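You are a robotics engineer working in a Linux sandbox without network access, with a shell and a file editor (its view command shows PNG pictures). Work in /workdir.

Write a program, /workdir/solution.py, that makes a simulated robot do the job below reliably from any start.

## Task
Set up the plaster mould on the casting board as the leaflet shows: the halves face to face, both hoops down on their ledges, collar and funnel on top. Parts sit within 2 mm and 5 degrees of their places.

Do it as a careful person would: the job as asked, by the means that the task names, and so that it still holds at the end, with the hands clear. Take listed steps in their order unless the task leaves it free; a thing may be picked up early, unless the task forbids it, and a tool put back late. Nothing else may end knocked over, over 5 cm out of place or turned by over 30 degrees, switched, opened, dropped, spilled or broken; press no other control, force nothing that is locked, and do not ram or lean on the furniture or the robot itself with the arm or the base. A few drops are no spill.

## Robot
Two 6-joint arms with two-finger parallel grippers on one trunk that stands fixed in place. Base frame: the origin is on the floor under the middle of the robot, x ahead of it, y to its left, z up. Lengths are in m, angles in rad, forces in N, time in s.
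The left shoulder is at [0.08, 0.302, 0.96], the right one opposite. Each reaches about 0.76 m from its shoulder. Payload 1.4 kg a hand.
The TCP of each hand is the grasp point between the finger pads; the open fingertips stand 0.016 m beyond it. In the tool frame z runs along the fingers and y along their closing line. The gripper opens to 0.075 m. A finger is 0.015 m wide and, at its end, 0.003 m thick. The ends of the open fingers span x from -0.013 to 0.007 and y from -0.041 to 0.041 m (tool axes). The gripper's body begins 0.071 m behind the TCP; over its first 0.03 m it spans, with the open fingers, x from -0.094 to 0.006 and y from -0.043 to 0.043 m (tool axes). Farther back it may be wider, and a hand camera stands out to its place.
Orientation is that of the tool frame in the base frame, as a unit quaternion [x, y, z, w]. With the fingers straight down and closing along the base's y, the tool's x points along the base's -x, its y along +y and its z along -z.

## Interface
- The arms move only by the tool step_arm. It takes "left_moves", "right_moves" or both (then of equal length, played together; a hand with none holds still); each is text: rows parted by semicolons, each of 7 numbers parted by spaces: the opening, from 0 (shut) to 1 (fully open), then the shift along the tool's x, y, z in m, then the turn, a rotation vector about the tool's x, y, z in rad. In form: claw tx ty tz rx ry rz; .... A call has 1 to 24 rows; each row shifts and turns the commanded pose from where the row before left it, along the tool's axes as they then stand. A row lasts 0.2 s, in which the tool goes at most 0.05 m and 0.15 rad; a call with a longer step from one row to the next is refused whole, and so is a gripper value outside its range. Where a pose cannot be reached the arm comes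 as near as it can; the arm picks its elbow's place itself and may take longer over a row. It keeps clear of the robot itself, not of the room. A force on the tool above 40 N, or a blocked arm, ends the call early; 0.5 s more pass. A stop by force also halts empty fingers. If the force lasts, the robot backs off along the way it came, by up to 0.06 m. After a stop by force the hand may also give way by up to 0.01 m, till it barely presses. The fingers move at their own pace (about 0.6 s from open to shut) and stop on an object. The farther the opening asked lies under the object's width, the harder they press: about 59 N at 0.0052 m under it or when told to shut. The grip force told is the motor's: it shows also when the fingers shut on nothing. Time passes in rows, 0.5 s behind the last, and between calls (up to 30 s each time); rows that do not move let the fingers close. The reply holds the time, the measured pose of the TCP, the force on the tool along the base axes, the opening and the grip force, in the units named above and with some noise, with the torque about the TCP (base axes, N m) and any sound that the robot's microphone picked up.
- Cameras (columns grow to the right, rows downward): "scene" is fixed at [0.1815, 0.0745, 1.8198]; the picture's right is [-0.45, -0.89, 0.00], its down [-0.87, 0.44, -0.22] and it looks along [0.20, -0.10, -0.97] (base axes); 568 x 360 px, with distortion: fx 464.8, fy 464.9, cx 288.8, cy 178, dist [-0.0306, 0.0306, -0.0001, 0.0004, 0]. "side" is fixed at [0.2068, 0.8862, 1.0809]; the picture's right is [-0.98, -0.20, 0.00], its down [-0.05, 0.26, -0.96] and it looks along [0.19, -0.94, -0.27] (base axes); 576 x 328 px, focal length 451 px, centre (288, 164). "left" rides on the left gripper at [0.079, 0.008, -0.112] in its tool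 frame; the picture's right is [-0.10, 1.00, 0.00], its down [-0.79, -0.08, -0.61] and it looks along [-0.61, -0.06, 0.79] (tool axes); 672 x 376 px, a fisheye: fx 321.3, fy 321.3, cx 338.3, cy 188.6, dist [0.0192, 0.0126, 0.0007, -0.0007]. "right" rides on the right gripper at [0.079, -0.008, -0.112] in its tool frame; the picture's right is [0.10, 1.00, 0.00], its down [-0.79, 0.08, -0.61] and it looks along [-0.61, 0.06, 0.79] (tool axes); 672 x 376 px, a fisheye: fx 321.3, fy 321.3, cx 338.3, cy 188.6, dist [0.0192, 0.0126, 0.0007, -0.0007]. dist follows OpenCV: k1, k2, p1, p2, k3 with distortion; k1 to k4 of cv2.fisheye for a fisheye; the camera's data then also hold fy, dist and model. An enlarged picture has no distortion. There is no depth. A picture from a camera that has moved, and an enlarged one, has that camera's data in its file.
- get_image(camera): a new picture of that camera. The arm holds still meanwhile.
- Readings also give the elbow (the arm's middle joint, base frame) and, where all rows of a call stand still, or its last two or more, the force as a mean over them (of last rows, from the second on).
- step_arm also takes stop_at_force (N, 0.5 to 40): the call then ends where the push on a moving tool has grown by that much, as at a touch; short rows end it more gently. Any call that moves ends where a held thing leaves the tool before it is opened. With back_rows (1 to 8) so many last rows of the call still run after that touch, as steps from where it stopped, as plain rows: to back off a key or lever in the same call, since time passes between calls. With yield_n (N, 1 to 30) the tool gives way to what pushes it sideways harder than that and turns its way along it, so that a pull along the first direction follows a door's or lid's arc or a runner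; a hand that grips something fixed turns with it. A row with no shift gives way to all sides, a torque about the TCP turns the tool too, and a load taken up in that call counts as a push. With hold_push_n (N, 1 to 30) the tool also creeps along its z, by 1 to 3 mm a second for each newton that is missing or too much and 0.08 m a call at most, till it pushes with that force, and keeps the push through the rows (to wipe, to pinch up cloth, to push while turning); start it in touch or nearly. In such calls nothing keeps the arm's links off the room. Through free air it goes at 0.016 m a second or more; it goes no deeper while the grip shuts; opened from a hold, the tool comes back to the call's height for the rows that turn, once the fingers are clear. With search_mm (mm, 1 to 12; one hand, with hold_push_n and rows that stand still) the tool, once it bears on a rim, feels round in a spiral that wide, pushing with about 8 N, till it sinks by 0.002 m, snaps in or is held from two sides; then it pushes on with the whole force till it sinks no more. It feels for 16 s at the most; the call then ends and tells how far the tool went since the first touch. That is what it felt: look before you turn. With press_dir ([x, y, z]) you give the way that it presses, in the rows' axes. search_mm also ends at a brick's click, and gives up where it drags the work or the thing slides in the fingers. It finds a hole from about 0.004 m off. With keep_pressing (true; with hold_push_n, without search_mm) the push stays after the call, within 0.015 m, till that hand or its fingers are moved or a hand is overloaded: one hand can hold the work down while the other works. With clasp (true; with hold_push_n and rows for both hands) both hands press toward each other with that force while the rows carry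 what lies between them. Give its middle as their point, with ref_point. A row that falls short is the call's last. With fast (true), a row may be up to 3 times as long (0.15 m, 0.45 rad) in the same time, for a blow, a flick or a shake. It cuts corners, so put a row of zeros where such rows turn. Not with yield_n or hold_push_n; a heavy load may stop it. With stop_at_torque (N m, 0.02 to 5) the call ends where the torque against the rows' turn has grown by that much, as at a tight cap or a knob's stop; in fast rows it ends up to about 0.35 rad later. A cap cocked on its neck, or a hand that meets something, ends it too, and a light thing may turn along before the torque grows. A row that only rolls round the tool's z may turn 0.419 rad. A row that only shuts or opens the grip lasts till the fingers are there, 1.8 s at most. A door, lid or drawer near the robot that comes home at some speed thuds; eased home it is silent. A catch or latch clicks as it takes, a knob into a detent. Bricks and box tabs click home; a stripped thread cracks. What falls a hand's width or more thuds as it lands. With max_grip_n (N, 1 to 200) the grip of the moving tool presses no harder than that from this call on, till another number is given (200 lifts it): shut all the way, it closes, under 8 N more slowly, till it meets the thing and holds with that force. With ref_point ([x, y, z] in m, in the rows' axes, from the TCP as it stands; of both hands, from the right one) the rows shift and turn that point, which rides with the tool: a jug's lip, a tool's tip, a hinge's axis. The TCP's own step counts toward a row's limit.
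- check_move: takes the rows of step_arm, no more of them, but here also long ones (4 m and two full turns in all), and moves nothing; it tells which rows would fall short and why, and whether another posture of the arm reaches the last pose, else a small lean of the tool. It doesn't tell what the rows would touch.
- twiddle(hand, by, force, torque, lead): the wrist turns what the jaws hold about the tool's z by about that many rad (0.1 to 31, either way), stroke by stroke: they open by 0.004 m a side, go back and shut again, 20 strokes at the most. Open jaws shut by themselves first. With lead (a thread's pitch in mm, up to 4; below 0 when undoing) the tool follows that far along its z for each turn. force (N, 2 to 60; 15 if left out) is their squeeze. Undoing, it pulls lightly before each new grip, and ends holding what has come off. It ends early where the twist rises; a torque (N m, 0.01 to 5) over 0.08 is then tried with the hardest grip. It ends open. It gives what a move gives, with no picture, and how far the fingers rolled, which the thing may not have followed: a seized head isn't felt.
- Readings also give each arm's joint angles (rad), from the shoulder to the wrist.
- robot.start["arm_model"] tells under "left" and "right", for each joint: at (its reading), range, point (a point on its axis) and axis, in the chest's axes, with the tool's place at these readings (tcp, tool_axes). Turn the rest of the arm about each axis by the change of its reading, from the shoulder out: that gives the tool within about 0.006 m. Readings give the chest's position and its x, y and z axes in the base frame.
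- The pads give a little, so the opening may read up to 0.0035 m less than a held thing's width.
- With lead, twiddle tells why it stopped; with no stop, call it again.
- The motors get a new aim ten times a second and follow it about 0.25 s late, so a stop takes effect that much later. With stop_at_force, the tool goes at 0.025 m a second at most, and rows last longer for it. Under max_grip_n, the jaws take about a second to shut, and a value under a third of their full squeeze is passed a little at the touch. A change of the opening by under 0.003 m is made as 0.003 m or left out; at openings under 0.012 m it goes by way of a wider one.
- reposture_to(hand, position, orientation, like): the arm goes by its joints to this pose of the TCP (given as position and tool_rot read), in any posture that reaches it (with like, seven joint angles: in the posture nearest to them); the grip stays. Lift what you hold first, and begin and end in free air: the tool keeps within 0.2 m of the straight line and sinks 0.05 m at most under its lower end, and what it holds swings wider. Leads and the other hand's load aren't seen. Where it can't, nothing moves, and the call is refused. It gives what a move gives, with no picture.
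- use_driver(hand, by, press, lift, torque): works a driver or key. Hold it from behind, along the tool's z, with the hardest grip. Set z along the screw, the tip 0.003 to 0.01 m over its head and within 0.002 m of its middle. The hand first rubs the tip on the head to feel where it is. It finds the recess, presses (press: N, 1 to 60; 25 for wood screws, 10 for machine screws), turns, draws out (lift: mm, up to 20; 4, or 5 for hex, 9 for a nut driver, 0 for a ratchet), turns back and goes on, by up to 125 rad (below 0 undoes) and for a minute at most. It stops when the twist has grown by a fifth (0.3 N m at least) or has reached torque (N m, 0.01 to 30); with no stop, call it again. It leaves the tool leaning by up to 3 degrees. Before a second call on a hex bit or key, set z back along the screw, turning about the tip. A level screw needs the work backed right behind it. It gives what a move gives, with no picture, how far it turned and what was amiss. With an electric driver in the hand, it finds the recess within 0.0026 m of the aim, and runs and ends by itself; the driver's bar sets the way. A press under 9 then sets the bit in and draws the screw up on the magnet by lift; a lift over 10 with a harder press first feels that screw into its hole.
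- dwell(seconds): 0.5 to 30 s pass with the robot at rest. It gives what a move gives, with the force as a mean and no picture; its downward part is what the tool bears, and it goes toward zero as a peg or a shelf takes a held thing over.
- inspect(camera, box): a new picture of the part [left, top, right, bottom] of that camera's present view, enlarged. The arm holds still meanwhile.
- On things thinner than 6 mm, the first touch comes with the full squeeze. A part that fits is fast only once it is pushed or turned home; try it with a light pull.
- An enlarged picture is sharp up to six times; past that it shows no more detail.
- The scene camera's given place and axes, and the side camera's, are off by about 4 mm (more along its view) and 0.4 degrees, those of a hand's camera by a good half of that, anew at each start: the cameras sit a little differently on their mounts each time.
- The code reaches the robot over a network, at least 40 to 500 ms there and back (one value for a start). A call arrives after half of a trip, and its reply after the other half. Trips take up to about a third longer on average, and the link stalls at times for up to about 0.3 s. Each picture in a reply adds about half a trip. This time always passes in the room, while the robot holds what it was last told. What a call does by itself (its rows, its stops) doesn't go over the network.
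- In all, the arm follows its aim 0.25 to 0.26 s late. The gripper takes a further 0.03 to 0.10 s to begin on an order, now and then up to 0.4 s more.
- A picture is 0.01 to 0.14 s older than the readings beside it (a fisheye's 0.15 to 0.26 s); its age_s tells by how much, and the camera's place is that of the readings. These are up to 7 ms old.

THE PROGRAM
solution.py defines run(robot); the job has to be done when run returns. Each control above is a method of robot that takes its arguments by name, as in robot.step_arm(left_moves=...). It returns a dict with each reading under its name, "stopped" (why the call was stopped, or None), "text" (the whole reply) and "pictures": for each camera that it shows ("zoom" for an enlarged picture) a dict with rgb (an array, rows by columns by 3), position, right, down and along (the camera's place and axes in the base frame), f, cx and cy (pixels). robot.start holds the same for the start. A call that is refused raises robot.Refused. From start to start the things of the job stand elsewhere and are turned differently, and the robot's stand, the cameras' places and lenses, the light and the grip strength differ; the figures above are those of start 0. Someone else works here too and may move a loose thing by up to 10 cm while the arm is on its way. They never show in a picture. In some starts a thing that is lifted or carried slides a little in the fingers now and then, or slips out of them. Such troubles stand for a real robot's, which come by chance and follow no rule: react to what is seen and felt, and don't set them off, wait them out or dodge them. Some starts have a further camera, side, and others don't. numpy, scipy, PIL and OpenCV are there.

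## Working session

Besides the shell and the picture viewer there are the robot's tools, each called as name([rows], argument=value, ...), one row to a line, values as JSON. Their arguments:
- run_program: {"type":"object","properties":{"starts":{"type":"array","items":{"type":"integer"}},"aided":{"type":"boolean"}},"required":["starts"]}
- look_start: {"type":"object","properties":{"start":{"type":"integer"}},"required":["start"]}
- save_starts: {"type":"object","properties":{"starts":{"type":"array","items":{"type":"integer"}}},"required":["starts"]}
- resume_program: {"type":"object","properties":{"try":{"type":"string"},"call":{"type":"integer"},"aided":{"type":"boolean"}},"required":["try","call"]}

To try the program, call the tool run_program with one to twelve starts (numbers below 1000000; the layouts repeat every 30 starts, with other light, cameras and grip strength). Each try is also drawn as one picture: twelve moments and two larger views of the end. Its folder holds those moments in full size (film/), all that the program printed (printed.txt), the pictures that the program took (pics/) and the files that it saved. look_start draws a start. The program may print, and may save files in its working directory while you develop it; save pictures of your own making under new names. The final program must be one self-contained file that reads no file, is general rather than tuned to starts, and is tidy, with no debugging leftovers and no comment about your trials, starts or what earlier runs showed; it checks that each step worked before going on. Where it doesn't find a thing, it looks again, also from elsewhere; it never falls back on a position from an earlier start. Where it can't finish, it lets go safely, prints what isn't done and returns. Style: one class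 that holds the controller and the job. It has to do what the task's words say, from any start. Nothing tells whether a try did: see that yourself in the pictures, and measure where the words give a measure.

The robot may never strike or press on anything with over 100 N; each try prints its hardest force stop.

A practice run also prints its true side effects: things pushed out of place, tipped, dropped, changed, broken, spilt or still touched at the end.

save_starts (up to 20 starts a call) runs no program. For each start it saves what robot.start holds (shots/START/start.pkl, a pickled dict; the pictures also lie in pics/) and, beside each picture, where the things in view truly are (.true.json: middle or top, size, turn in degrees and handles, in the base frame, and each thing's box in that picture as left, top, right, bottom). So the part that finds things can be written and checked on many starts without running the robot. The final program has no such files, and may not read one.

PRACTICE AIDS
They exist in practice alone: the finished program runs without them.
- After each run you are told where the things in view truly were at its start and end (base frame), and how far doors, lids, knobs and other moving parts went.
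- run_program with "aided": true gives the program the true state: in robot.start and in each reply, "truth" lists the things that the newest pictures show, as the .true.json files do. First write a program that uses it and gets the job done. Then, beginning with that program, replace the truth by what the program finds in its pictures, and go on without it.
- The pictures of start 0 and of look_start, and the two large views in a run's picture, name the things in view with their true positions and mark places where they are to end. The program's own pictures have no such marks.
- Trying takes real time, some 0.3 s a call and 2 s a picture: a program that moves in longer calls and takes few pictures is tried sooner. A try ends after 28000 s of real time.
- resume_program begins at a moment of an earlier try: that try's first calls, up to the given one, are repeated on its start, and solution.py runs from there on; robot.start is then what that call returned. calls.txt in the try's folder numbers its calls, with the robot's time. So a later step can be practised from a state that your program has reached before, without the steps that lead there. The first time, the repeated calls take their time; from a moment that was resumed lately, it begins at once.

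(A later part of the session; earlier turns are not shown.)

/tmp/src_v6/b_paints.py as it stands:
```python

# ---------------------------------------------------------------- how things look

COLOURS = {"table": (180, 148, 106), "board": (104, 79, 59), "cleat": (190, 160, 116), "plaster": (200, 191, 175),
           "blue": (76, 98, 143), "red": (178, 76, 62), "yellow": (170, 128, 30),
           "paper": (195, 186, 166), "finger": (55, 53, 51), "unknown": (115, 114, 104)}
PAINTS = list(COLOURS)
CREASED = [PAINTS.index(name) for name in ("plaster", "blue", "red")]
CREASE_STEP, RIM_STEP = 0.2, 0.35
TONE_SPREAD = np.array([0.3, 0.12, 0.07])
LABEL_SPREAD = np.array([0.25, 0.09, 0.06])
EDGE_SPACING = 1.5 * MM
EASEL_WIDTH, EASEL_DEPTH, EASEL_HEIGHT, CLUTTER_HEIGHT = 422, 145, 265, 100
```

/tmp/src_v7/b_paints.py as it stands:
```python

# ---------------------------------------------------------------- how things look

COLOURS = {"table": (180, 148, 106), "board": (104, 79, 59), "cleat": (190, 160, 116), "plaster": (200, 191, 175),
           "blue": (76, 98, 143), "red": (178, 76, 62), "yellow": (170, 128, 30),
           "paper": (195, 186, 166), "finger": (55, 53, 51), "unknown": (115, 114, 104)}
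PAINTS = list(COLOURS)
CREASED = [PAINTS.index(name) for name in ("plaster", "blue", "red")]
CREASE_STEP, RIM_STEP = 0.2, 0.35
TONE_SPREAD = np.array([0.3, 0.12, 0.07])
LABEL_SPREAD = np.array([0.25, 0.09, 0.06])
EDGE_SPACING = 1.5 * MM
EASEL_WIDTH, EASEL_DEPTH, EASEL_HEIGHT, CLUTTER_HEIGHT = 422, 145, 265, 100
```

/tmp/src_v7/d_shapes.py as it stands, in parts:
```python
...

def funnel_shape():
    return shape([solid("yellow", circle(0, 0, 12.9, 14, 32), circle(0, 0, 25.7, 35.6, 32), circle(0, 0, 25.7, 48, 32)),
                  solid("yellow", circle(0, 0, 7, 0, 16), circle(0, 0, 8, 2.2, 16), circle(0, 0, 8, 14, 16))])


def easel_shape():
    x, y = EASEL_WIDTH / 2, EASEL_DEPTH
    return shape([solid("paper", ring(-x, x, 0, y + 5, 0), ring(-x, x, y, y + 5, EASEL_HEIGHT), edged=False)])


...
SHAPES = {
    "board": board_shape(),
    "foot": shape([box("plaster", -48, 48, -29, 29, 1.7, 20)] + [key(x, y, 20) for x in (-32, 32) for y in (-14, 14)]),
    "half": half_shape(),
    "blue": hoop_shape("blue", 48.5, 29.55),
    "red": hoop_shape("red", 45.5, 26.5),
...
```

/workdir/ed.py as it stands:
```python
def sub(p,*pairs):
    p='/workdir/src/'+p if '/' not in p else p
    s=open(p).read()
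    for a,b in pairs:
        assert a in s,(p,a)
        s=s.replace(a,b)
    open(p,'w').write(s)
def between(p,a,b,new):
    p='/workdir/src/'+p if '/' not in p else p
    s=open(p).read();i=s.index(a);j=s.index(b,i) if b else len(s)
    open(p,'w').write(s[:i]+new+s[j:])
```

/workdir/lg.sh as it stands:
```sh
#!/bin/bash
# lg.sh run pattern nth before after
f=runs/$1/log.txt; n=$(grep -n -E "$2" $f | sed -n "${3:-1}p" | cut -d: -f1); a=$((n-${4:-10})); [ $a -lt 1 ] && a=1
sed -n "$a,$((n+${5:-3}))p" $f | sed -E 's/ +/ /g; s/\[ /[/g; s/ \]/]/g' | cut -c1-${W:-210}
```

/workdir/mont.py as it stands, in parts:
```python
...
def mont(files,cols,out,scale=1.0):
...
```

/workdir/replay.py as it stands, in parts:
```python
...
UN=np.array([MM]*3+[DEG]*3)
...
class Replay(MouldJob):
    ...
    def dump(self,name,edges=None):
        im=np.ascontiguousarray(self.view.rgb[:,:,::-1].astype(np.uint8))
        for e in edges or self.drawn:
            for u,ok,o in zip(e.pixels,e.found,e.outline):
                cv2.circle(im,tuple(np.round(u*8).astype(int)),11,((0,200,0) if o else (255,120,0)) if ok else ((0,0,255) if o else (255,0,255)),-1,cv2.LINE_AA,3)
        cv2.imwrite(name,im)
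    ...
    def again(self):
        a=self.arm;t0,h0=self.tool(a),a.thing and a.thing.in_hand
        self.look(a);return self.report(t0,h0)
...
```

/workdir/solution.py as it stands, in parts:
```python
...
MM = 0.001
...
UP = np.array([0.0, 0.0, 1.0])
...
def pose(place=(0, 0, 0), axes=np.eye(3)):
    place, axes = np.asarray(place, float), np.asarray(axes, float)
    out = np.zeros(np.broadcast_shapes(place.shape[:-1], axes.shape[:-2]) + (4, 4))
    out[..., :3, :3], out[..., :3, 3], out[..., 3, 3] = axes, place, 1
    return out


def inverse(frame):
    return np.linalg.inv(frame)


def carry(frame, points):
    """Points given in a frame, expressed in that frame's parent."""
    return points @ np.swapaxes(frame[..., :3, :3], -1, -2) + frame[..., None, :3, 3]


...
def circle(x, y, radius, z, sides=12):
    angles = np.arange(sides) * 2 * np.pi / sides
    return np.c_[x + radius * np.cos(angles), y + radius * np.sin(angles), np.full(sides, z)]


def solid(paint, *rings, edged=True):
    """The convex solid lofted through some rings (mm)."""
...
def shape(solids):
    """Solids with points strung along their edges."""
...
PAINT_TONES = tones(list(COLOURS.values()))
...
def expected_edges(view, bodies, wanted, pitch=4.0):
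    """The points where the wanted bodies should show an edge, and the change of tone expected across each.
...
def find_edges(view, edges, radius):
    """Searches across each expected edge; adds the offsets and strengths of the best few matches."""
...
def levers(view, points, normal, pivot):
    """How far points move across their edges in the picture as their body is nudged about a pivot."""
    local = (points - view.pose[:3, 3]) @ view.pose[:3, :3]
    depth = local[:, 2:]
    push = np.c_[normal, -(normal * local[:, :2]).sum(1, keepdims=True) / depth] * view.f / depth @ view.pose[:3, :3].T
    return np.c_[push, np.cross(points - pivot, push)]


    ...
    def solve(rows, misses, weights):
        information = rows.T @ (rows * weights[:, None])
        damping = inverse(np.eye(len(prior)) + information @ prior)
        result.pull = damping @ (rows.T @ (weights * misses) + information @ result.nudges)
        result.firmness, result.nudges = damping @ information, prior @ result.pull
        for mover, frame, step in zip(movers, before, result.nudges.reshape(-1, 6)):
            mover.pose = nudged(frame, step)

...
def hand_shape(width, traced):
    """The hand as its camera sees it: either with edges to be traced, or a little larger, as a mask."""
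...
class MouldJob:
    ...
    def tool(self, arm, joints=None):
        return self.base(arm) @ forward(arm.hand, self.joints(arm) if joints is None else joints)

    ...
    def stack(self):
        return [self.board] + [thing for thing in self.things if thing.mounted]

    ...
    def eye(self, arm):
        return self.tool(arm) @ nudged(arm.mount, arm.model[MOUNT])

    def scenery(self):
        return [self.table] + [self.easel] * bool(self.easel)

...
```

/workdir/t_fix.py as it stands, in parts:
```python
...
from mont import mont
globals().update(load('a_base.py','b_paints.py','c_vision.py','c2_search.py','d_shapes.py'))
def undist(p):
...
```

View /workdir/tmp.png

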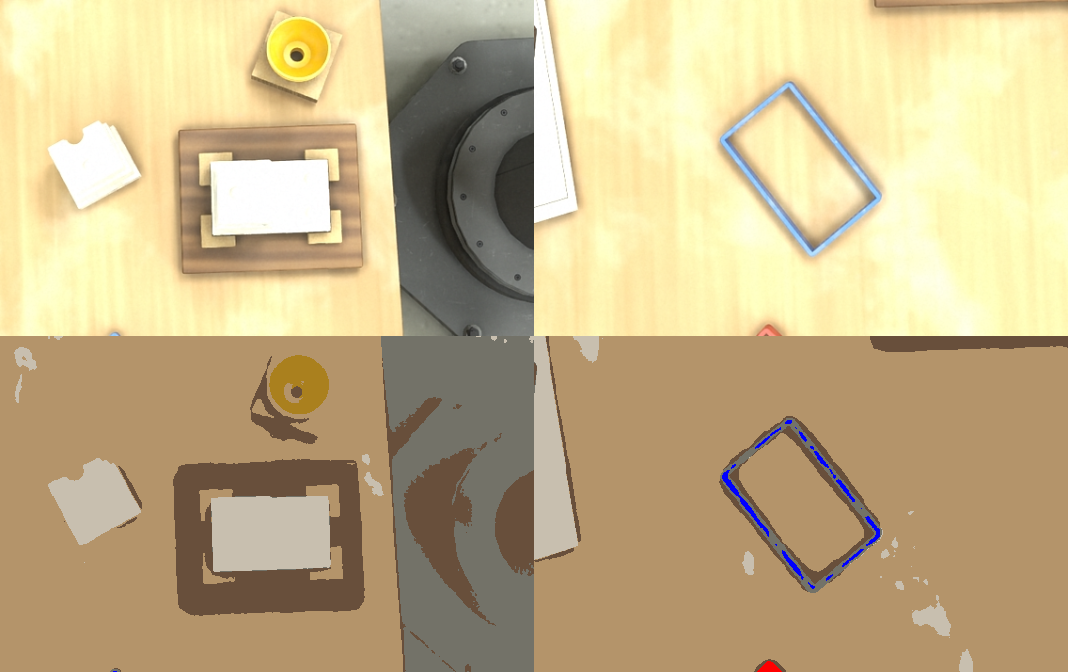

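```bash
cd /workdir; W=230 ./lg.sh 035_start105 "PLAN funnel" 1 0 50; cat mont.py
```

```text
[415.9] PLAN funnel right cost 1.0 lean 18 width 52 grip [-1.75 1.75 49.61] spot None 1.5s
[423.5] look#69 1.6s tool [-0.5 0.13 0.39 -0.03 0.08 0.08] doubt 0.7 board:118/0.96 foot:20/0.87 half:55/0.86 blue:44/0.89 red:68/0.94 funnel:112/0.84
[423.5] settle 2.5 -> 2.5 in 0 [1.16 -2.21 0.14 -0.34 -0.3 -0.06]
[426.8] look#70 1.1s tool [-0.2 -0.34 -0.11 -0.06 0.04 -0.02] doubt 0.7 board:87/0.97 half:32/0.89 blue:82/0.96 red:26/0.90 funnel:136/0.92
[426.8] settle 1.0 -> 1.0 in 0 [-0.33 -0.93 0.78 -0.11 0.11 0.11]
[432.3] lower 24->0 (-1.9 -0.5 0.7) (-0.5 0.3 -0.5) (-0.2 -0.1 -0.1) (1.7 0.7 1.9) [0.21 -0.42 -0.04] j3 2.20
[433.5] look#71 1.2s tool [-0.39 0.06 -0.35 -0.01 0.12 0.02] doubt 0.7 board:53/0.95 blue:39/0.93 funnel:132/0.84
[436.2] settle 2.4 -> 0.6 in 2 [0.43 0.35 -0.33 -0.08 -0.08 0.37]
[442.6] likeliest funnel merit 72 guess [1]
[442.6] look#72 2.0s tool [0.3 0.02 0.4 0.02 -0.08 -0.03] doubt 0.7 board:99/0.97 foot:15/0.83 half:63/0.95 blue:45/0.93 red:56/0.95 funnel*:121/0.68 slid [1.08 -0.07 -1.61 -0.05 -4.05 0.01]
[442.6] picked width 49.5 force 33.9 in-hand off [1.42 -0.07 0.03 -0.05 -4.16 0.01]
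[442.6] PLACE funnel 16
[451.7] likeliest funnel merit 59 guess [2]
[451.7] look#73 1.7s tool [-0.07 0.03 0.81 0.03 -0.1 0.03] doubt 0.6 board:70/0.93 half:15/0.83 half:54/0.93 blue:42/0.93 red:182/0.98 collar:170/0.96 funnel*:127/0.71 slid [1.78 -0.05 -0.99 -0.11 0.33 0.01]
[451.7] settle 1.5 -> 1.5 in 0 [0.87 -0.1 -2.89 0.03 -0.06 0.25]
[455.4] lower 32->18 (0.7 0.4 0.7) (0.7 -0.8 0.2) [-0.19 -0.14 -0.13] j3 0.91
[456.5] likeliest funnel merit 78 guess [0]
[456.5] look#74 2.4s tool [-0.06 0.03 0.1 0.01 0. 0.01] doubt 0.6 board:75/0.95 half:20/0.87 half:62/0.95 blue:118/0.96 red:204/0.96 collar:162/0.97 funnel*:127/0.74 slid [-0.64 0. 0.4 0.02 -0.72 0.02]
[458.5] settle 1.4 -> 0.6 in 1 [-0.19 -0.08 0.48 -0.29 0.56 0.28]
[459.7] look#75 1.2s tool [0.02 0.15 0.22 0.03 -0.02 0.01] doubt 0.5 board:75/0.94 foot:18/0.86 half:18/0.86 half:63/0.94 blue:131/0.96 red:202/0.96 collar:163/0.97 funnel*:126/0.76 slid [-0.31 -0.03 0.21 0.04 -0.39 -0.]
[461.3] settle 1.1 -> 0.7 in 1 [-0.24 -0.05 0.45 -0.45 0.87 -0.]
[462.5] look#76 1.3s tool [-0.08 -0.17 -0.02 -0.03 0.03 -0.01] doubt 0.5 board:77/0.96 foot:19/0.86 half:23/0.88 half:66/0.94 blue:145/0.96 red:210/0.95 collar:161/0.97 funnel*:127/0.78 slid [-0.21 -0.02 0.23 0.03 -0.27 -0.01]
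[465.7] lower 18->2 (0.7 0.5 -3.1) (0.3 0.4 -7.6) [-0.18 0.42 0.05] j3 0.89
[465.7] TROUBLE the funnel caught on its way down 
[465.7] ^^^ widths [0.0749, 0.0493] tool [[0.224, 0.516, 1.069], [0.478, -0.07, 0.941]]
[469.3] CREPT [0.29 0.07 0.61 0.04 -0.07 0.03] j3 0.85
[469.3] likeliest funnel merit 62 guess [2]
[469.3] look#77 2.3s tool [0.35 0.07 0.82 0.05 -0.09 0.03] doubt 0.6 board:78/0.95 foot:21/0.88 half:19/0.86 half:64/0.94 blue:148/0.96 red:209/0.97 collar:165/0.97 funnel*:99/0.70 slid [-0.58 -0.03 0.75 0.03 -0.47 -0.02]
[469.3] PLACE funnel 16
[472.9] likeliest funnel merit 58 guess [2]
[472.9] look#78 2.2s tool [-0.03 -0.04 0.19 -0. 0.01 -0.01] doubt 0.6 board:74/0.96 foot:16/0.84 half:20/0.87 half:61/0.94 blue:59/0.94 red:192/0.97 collar:169/0.95 funnel*:129/0.75 slid [-0.37 -0.03 0.23 0.03 -0.43 -0.03]
[472.9] settle 1.4 -> 1.4 in 0 [-0.85 -0.44 -1.74 -0.55 0.89 -0.03]
[476.4] lower 32->18 (0.8 1.2 6.1) (0.3 -0.2 -0.3) [0.05 -0.32 -0.01] j3 0.77
[478.7] CREPT [-0.71 -0.42 1.77 0.16 -0.31 -0.] j3 0.79
[478.7] look#79 1.7s tool [-1.01 -0.23 1.67 0.17 -0.25 0.01] doubt 0.6 board:84/0.97 foot:22/0.88 half:19/0.86 half:64/0.94 blue:161/0.96 red:204/0.98 collar:160/0.97 funnel*:130/0.82 slid [-0.01 -0.01 -0.08 0.01 -0.07 -0.01]
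[482.4] settle 1.4 -> 0.9 in 3 [-0.65 -0.5 -0.75 -0.21 0.25 -0.37]
[483.6] look#80 1.2s tool [0.16 0.01 0.38 0.04 -0.06 -0.] doubt 0.5 board:80/0.96 foot:23/0.88 half:23/0.88 half:63/0.94 blue:152/0.96 red:210/0.96 collar:164/0.97 funnel*:128/0.83 slid [0.01 -0.01 -0.05 0.01 -0.05 0.]
[487.6] settle 1.2 -> 1.7 in 3 [1.4 0.8 0.59 0.13 -0.36 -0.41]
[488.7] look#81 1.5s tool [-0.12 -0.15 0.11 -0.01 0.03 -0.02] doubt 0.5 board:89/0.96 foot:25/0.89 half:23/0.88 half:68/0.94 blue:184/0.97 red:211/0.96 collar:153/0.97 funnel*:95/0.77 slid [-0.06 -0.01 -0.01 0.02 -0.04 -0.01]
[491.4] settle 1.8 -> 0.3 in 2 [0.17 0.04 0.25 -0.12 0.11 -0.15]
[494.2] lower 18->2 (-0.2 -0.0 -2.8) (-0.2 -0.2 -7.5) [-0.24 0.34 0.15] j3 0.83
[494.2] TROUBLE the funnel caught on its way down 
[494.2] ^^^ widths [0.0749, 0.0493] tool [[0.224, 0.516, 1.069], [0.478, -0.07, 0.942]]
[496.6] look#82 1.5s tool [0.01 -0.04 -0.09 -0.01 0.01 -0.01] doubt 0.6 board:79/0.94 foot:22/0.88 half:20/0.86 half:64/0.96 blue:143/0.96 red:205/0.97 collar:163/0.97 funnel*:98/0.77 slid [-1.29 -0.02 0.75 0.03 -1.34 0.01]
[496.6] TROUBLE there is no room to set the funnel down 
[496.6] ^^^ widths [0.0749, 0.0493] tool [[0.224, 0.516, 1.069], [0.479, -0.069, 0.946]]
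[500.3] look#83 1.3s tool [0.03 -0.03 0.08 0. -0.01 -0.01] doubt 0.6 board:72/0.93 half:21/0.88 half:60/0.94 blue:111/0.96 red:190/0.97 collar:171/0.95 funnel*:94/0.83 slid [-1.83 -0.01 1.85 0.03 -1.52 0.03]
[500.3] TROUBLE there is no room to set the funnel down 
[500.3] ^^^ widths [0.0749, 0.0493] tool [[0.224, 0.516, 1.069], [0.481, -0.068, 0.954]]
[503.8] CREPT [-0.21 -0.1 -0.49 -0.04 0.09 -0.02] j3 0.68
[503.8] look#84 1.4s tool [-0.31 -0.13 -0.6 -0.05 0.12 -0.03] doubt 0.6 board:72/0.95 half:20/0.87 half:60/0.95 blue:52/0.93 red:183/0.97 collar:174/0.95 funnel*:91/0.82 slid [-0.18 -0.02 0.24 0.03 -0.11 0.01]
import sys,cv2,numpy as np
def mont(files,cols,out,scale=1.0):
    ims=[cv2.imread(f) if isinstance(f,str) else f for f in files]
    ims=[cv2.resize(i,None,fx=scale,fy=scale,interpolation=cv2.INTER_CUBIC if scale>1 else cv2.INTER_AREA) for i in ims]
    h=max(i.shape[0] for i in ims);w=max(i.shape[1] for i in ims)
    rows=(len(ims)+cols-1)//cols
    M=np.zeros((rows*h,cols*w,3),np.uint8)
    for k,i in enumerate(ims):
        M[k//cols*h:k//cols*h+i.shape[0],k%cols*w:k%cols*w+i.shape[1]]=i
    cv2.imwrite(out,M)
if __name__=='__main__':
    mont(sys.argv[4:],int(sys.argv[2]),sys.argv[1],float(sys.argv[3]))
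```

```bash
cd /workdir; python3 - <<'E'
import glob,cv2
from mont import mont
ims=[]
for run,ns in (('035_start105',(71,72,76)),):
    Z=sorted(glob.glob(f'runs/{run}/pics/*_zoom.json'),key=lambda f:int(f.split('/')[-1].split('_')[0]))
    for n in ns: 
        i=cv2.imread(Z[n-1][:-4]+'png');print(i.shape);ims.append(i[130:376,65:311])
import re
for run in ('035_start100','035_start101','035_start102','035_start104','035_start106'):
    L=open(f'runs/{run}/log.txt').read()
    n=int(re.findall(r'look#(\d+).*funnel\*',L)[-2])
    Z=sorted(glob.glob(f'runs/{run}/pics/*_zoom.json'),key=lambda f:int(f.split('/')[-1].split('_')[0]))
    ims.append(cv2.imread(Z[n-1][:-4]+'png')[130:376,65:311])
mont(ims,4,'tmp.png',1.8)
E
```

```text
(672, 672, 3)
(672, 672, 3)
(672, 672, 3)
```

View /workdir/tmp.png

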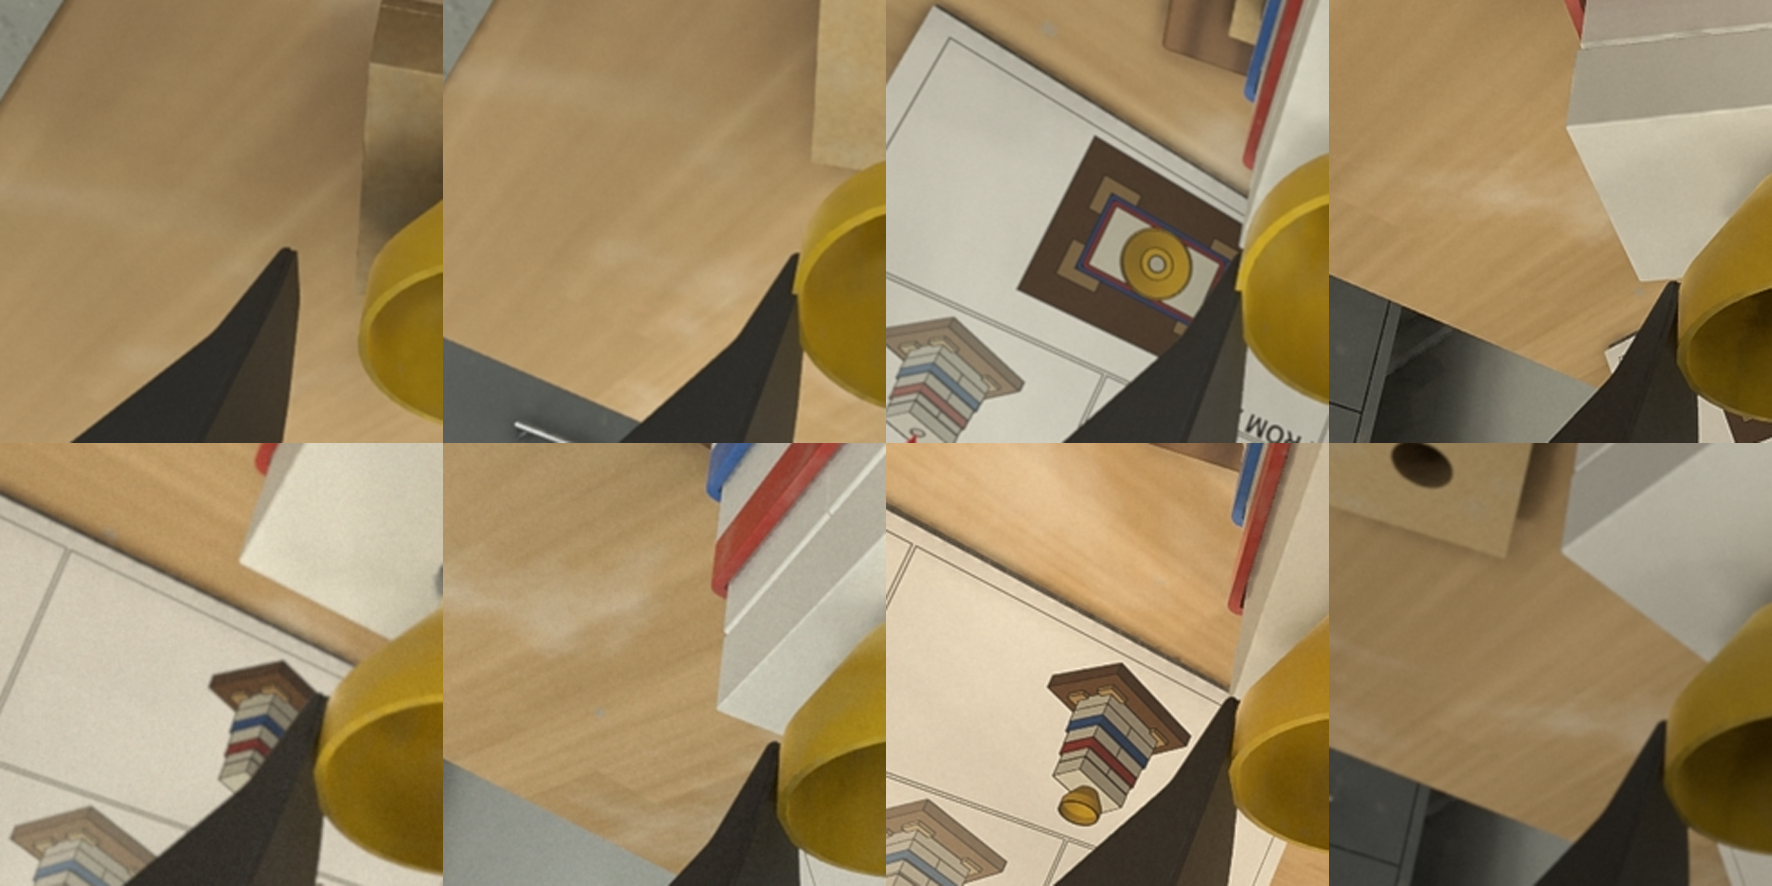

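```bash
cd /workdir; cat > t_fun.py <<'E'
import glob,cv2,re,sys
from mont import mont
def zooms(run): return sorted(glob.glob(f'runs/{run}/pics/*_zoom.json'),key=lambda f:int(f.split('/')[-1].split('_')[0]))
if __name__=='__main__':
    ims=[]
    for n in (71,72,76): ims.append(cv2.imread(zooms('035_start105')[n-1][:-4]+'png')[120:440,200:520])
    for run in ('035_start100','035_start101','035_start102','035_start104','035_start106'):
        n=int(re.findall(r'look#(\d+).*funnel\*',open(f'runs/{run}/log.txt').read())[-2])
        ims.append(cv2.imread(zooms(run)[n-1][:-4]+'png')[120:440,200:520])
    mont(ims,4,'tmp.png',1.2)
E
python3 t_fun.py; for r in runs/03[35]*; do grep -h "PLAN funnel" $r/log.txt | head -1 | awk '{printf "%s ", $8=="lean"?$9:$8}'; done
```

```text
42 48 24 18 24 24 24 24 18 24 18 24 24 18 24 24 18 24 18 42 24 24 24 
```

View /workdir/tmp.png

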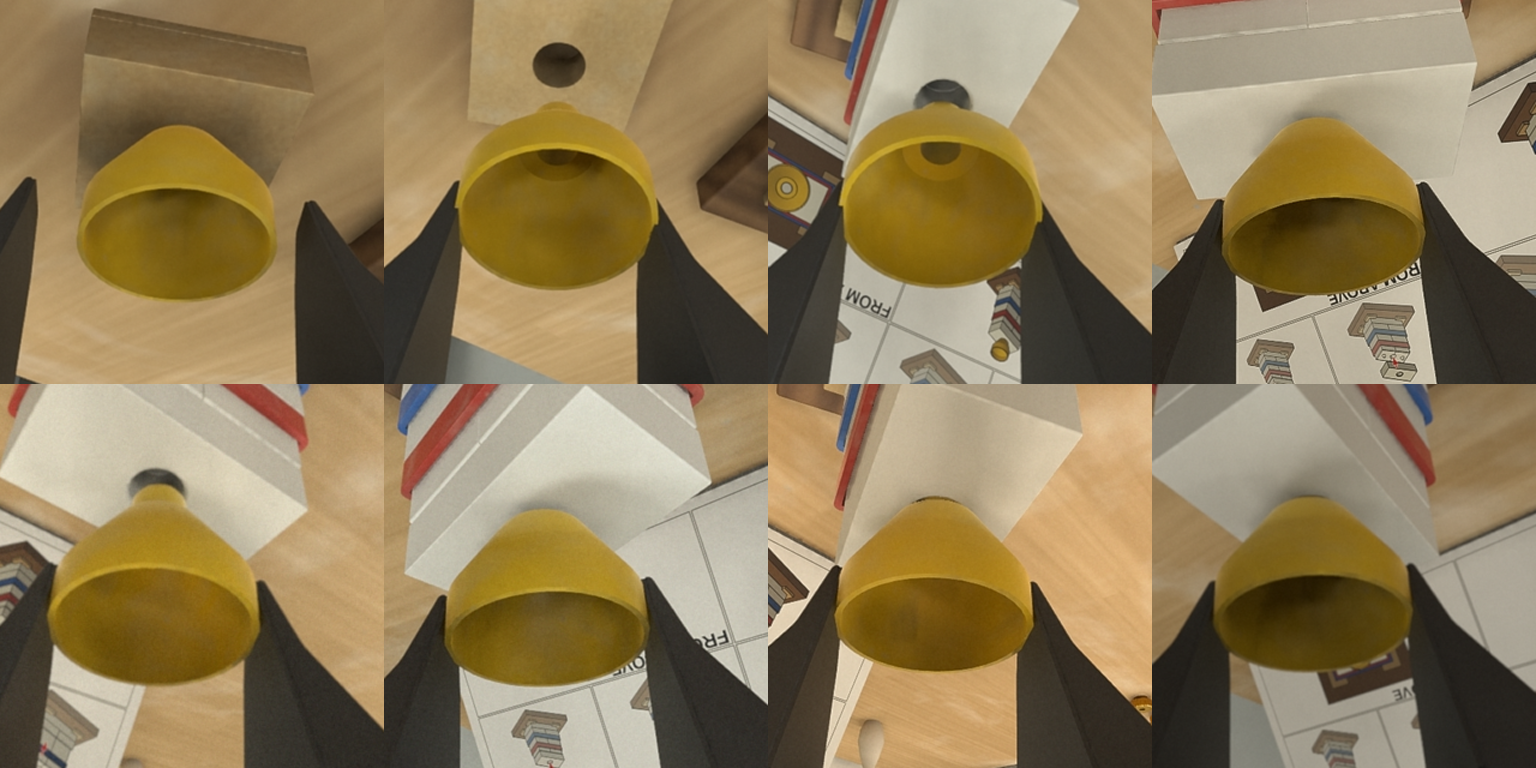

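```bash
cd /workdir; cat ed.py; python3 - <<'E'
import glob,cv2,re
from t_fun import zooms
import numpy as np
from solution import tones
for run,n,pts in (('035_start105',76,None),):
    i=cv2.imread(zooms(run)[n-1][:-4]+'png')
    cv2.imwrite('tmp.png',cv2.resize(i[170:380,245:445],None,fx=5,fy=5,interpolation=cv2.INTER_CUBIC))
E
```

```text
def sub(p,*pairs):
    p='/workdir/src/'+p if '/' not in p else p
    s=open(p).read()
    for a,b in pairs:
        assert a in s,(p,a)
        s=s.replace(a,b)
    open(p,'w').write(s)
def between(p,a,b,new):
    p='/workdir/src/'+p if '/' not in p else p
    s=open(p).read();i=s.index(a);j=s.index(b,i) if b else len(s)
    open(p,'w').write(s[:i]+new+s[j:])
```

View /workdir/tmp.png

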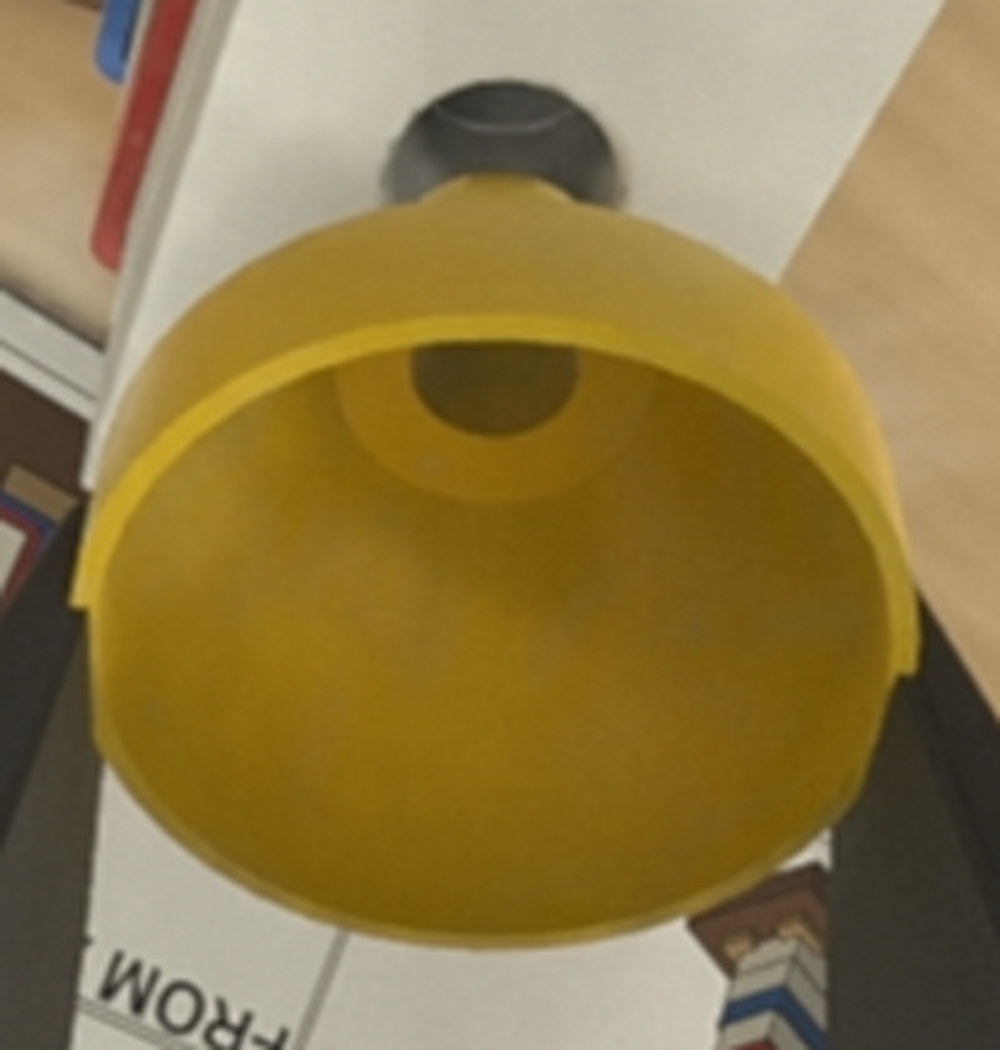

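```bash
cd /workdir; python3 - <<'E'
from ed import *
between('d_shapes.py','def funnel_shape','def easel_shape','''def funnel_shape(sides=24):
    """Stem, cone and a wall of staves; the floor stands for the shaded inside that shows past the wall's edge."""
    outer, inner = circle(0, 0, 25.8, 0, sides), circle(0, 0, 24.3, 0, sides)
    staves = [np.r_[outer[[i - 1, i]], inner[[i, i - 1]]] for i in range(sides)]
    return shape([solid("yellow", circle(0, 0, 12.9, 14, sides), outer + 35.6 * UP),
                  solid("yellow", circle(0, 0, 7, 0, 16), circle(0, 0, 8, 2.2, 16), circle(0, 0, 8, 14, 16)),
                  solid("hollow", inner + 35.6 * UP, inner + 46 * UP, edged=False)]
                 + [solid("yellow", stave + 35.6 * UP, stave + 48 * UP) for stave in staves])


''')
sub('b_paints.py',('"yellow": (170, 128, 30),','"yellow": (170, 128, 30), "hollow": (112, 83, 16),'))
E
python3 build.py final; time python3 -c "import solution"; python3 - <<'E'
from solution import *
print(PAINT_TONES[PAINTS.index('hollow')]-PAINT_TONES[PAINTS.index('yellow')], len(SHAPES['funnel'].points))
E
python3 replay.py 035_start105 71 72 73 76; python3 - <<'E'
import cv2
from mont import mont
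mont([cv2.imread(f'/tmp/f{n}.png')[150:400,230:470] for n in (71,72,73,76)],4,'tmp.png',2)
E
```

```text
1909 lines
[-0.39231825  0.02173996  0.00682974] 2040
71 tool [-0.19  0.1  -0.17 -0.04  0.03  0.03] board:52/0.95 blue:38/0.93 funnel:220/0.86
72 tool [ 0.25 -0.05  0.32  0.01 -0.08 -0.03] board:99/0.97 foot:15/0.83 half:65/0.75 blue:44/0.93 red:55/0.86 funnel*:190/0.92 slid [-1.15  0.07 -0.75 -0.19 -7.06 -0.03]
73 tool [-0.12  0.06  0.8   0.03 -0.09  0.03] board:70/0.92 half:15/0.83 half:54/0.93 blue:42/0.93 red:182/0.98 collar:174/0.90 funnel*:194/0.76 slid [-2.89 -0.06  1.11 -0.   -5.3   0.04]
76 tool [-0.06 -0.15 -0.01 -0.02  0.02 -0.01] board:77/0.96 foot:19/0.86 half:23/0.88 half:67/0.94 blue:144/0.96 red:210/0.95 collar:165/0.89 funnel*:188/0.78 slid [-3.99  0.07  1.96  0.04 -4.63  0.  ]
real	0m3.005s
user	0m3.806s
sys	0m0.899s
```

View /workdir/tmp.png

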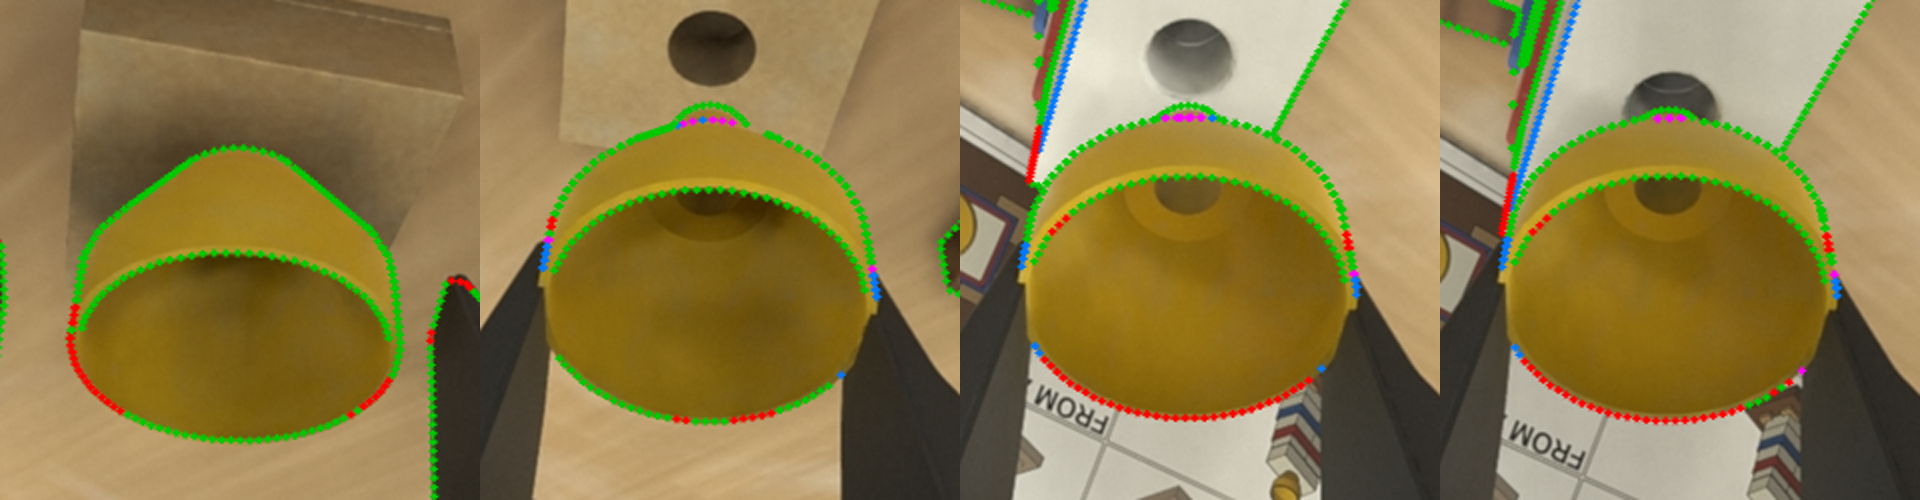

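```bash
cd /workdir; cat > t_funcal.py <<'E'
import glob,re,sys,pickle
from replay import *
import solution as S
PROF=np.array(eval(sys.argv[1]),float)
items=[]
for r in sorted(glob.glob('runs/03[35]_*'))[::1]:
    L=open(r+'/log.txt').read();run=r[5:]
    held=[int(n) for n in re.findall(r'look#(\d+).*funnel\*',L)]
    ns=[held[0]-2,held[0]-1,held[1],held[-1]] if '105' not in run else held[:8]
    items+=[(run,n) for n in ns]
H=np.zeros((2*len(PROF),)*2);g=np.zeros(2*len(PROF));sups=[];rows_all=[]
for run,n in items[::int(sys.argv[2])]:
    j=Replay(run,n);j.again();f=j.things[-1];v=j.view
    if f.pose is None or f.support<.5: continue
    sups.append(f.support)
    bodies=[Record(shape=t.shape,pose=t.pose) for t in j.things[::-1] if t.pose is not None]+[Record(shape=hand_shape(j.arm.width,False),pose=j.tool(j.arm))]+j.scenery()
    e=expected_edges(v,bodies,[0]);find_edges(v,e,4)
    k=(e.strengths/(1+(e.offsets/2)**2)).argmax(1);off=e.offsets[np.arange(len(k)),k];ok=(e.strengths[np.arange(len(k)),k]>0)&e.outline
    loc=carry(inverse(f.pose),e.points)/MM;rz=np.c_[np.hypot(loc[:,0],loc[:,1]),loc[:,2]]
    a,b=PROF[:-1],PROF[1:];t=np.clip(((rz[:,None]-a)*(b-a)).sum(2)/((b-a)**2).sum(1),0,1);d=np.linalg.norm(a+t[...,None]*(b-a)-rz[:,None],axis=2);s=d.argmin(1);t=t[np.arange(len(s)),s]
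    W=np.zeros((len(s),len(PROF)));W[np.arange(len(s)),s]=1-t;W[np.arange(len(s)),s+1]=t
    Lv=levers(v,e.points,e.normal,carry(f.pose,np.array([[0,0,.042]]))[0]);push=Lv[:,:3]@f.pose[:3,:3]*MM
    rad=(push[:,:2]*loc[:,:2]).sum(1)/rz[:,0]
    A=np.stack([W*rad[:,None],W*push[:,2:]],2).reshape(len(s),-1)
    sp=np.array([1,1,1,.6,.6,.6] if not f.arm else [1.5,1.5,1.5,4,4,4])*UN
    rows_all.append((A[ok],Lv[ok]*sp,off[ok]))
x=np.zeros(2*len(PROF))
for it in range(8):
    H[:]=np.diag(np.full(len(x),1/0.7**2));g[:]=0;sc=[]
    for A,B,o in rows_all:
        w=np.ones(len(o))
        for _ in range(4):
            p=np.linalg.solve(B.T@(B*w[:,None]*.3)+np.eye(6),B.T@(w*.3*(o-A@x)));res=o-A@x-B@p;w=1/(1+(res/1.0)**2)**2
        sc.append(np.median(np.abs(res)))
        w=w*.3;M=np.linalg.inv(B.T@(B*w[:,None])+np.eye(6));AW=A*w[:,None];C=AW.T@B
        H+=AW.T@A-C@M@C.T;g+=AW.T@o-C@M@(B.T@(w*o))
    x=np.linalg.solve(H,g)
    if it in(0,7):print('median res',np.mean(sc))
print('support',np.mean(sups),np.min(sups));print(np.c_[PROF+x.reshape(-1,2),np.sqrt(np.diag(np.linalg.inv(H))).reshape(-1,2)])
E
OMP_NUM_THREADS=1 python3 t_funcal.py "[(7,0),(8,2.2),(8,14),(12.9,14),(25.8,35.6),(25.8,48),(24.3,48)]" 1
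```

```text
Traceback (most recent call last):
  File "/workdir/t_funcal.py", line 9, in <module>
    ns=[held[0]-2,held[0]-1,held[1],held[-1]] if '105' not in run else held[:8]
        ~~~~^^^
IndexError: list index out of range
```

```bash
cd /workdir; sed -i "s/^    ns=\[held/    if not held: continue\n    ns=[held/" t_funcal.py; time OMP_NUM_THREADS=1 python3 t_funcal.py "[(7,0),(8,2.2),(8,14),(12.9,14),(25.8,35.6),(25.8,48),(24.3,48)]" 1
```

```text
median res 0.290904191279688
median res 0.2544484322190656
support 0.8190478032304109 0.5161691542288557
[[ 7.09  0.39  0.2   0.31]
 [ 7.78  1.87  0.1   0.38]
 [ 8.35 13.88  0.63  0.69]
 [12.64 13.75  0.08  0.18]
 [25.79 35.72  0.04  0.15]
 [26.06 47.61  0.04  0.14]
 [24.56 48.4   0.04  0.14]]
real	0m50.603s
user	0m49.452s
sys	0m0.993s
```

```bash
cd /workdir; python3 - <<'E'
from ed import *
between('d_shapes.py','def funnel_shape','def easel_shape','''def funnel_shape(sides=24):
    """Stem, cone and a wall of staves round a core that stands for the shaded inside."""
    def level(radius, z):
        return circle(0, 0, radius, z, sides)
    wall = np.array([[level(25.8, 35.7), level(24.4, 35.7)], [level(26, 47.4), level(24.6, 48.3)]])
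    return shape([solid("yellow", level(12.7, 13.8), level(25.8, 35.7)),
                  solid("yellow", level(7, 0.2), level(7.9, 2), level(7.9, 13.8)),
                  solid("hollow", level(24.4, 35.7), level(24.4, 46), edged=False)]
                 + [solid("yellow", *wall[:, [0, 0, 1, 1], [i - 1, i, i, i - 1]]) for i in range(sides)])


''')
E
python3 build.py final; sed -i "s/^    sups.append(f.support)/    sups.append(f.support)\n    if f.support<.72: print(run,n,round(f.support,2),f.count,bool(f.arm))/" t_funcal.py; time OMP_NUM_THREADS=1 python3 t_funcal.py "[(7,0.2),(7.9,2),(7.9,13.8),(12.7,13.8),(25.8,35.7),(26,47.4),(24.6,48.3)]" 1
```

```text
1910 lines
033_start108 121 0.56 140 True
033_start112 124 0.58 128 True
033_start84 67 0.58 168 True
033_start84 69 0.68 153 True
033_start86 95 0.65 148 True
033_start88 92 0.51 161 True
033_start88 96 0.64 148 True
033_start90 78 0.6 156 True
033_start92 78 0.59 159 True
033_start92 80 0.59 148 True
033_start93 79 0.69 166 True
033_start93 82 0.69 153 True
035_start100 81 0.65 150 True
035_start101 82 0.69 158 True
035_start102 75 0.61 148 True
035_start105 73 0.71 174 True
035_start105 74 0.64 175 True
035_start105 75 0.72 177 True
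035_start105 78 0.69 176 True
035_start106 87 0.67 161 True
035_start96 83 0.7 159 True
035_start97 81 0.63 162 True
035_start97 87 0.6 151 True
035_start98 87 0.62 159 True
035_start98 90 0.65 149 True
median res 0.21950628800324612
median res 0.2179640837897024
support 0.8243035317019958 0.5109489051094891
[[ 6.95  0.3   0.26  0.37]
 [ 7.75  1.73  0.11  0.35]
 [ 8.14 13.75  0.59  0.7 ]
 [12.47 13.54  0.11  0.23]
 [25.8  35.74  0.04  0.15]
 [26.05 47.36  0.04  0.14]
 [24.62 48.47  0.03  0.13]]
real	0m49.048s
user	0m48.166s
sys	0m0.876s
```

```bash
cd /workdir; cat > t_fv.py <<'E'
import sys,cv2
from replay import *
from mont import mont
ims=[]
for a in sys.argv[1:]:
    run,n=a.split(':');j=Replay(run,int(n));print(a,j.again());j.drawn=j.drawn[:1];j.dump('/tmp/f.png');ims.append(cv2.imread('/tmp/f.png')[130:400,220:470])
mont(ims,4,'tmp.png',1.8)
E
python3 t_fv.py 033_start108:121 033_start112:124 033_start84:67 033_start88:92 033_start92:78 035_start102:75 035_start105:74 035_start97:81 | cut -c1-20,150-
```

```text
033_start108:121 too [ 0.19 -0.01 -0.35  0.02  0.28 -0.02]
033_start112:124 too [ 0.25  0.01 -0.49  0.01  0.36 -0.  ]
033_start84:67 tool .83 funnel*:168/0.58 slid [ 0.24 -0.04 -0.29  0.06  0.3  -0.  ]
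033_start88:92 tool 61/0.51 slid [ 0.21 -0.06 -0.36  0.09  0.37 -0.03]
033_start92:78 tool 159/0.59 slid [ 0.18  0.02 -0.3   0.01  0.25  0.02]
035_start102:75 tool/0.88 funnel*:148/0.61 slid [ 0.38  0.   -0.42  0.    0.41 -0.  ]
035_start105:74 tool:175/0.64 slid [-2.96 -0.03  2.71  0.15 -3.32 -0.03]
035_start97:81 tool 62/0.63 slid [ 0.34 -0.03 -0.49  0.01  0.48  0.02]
```

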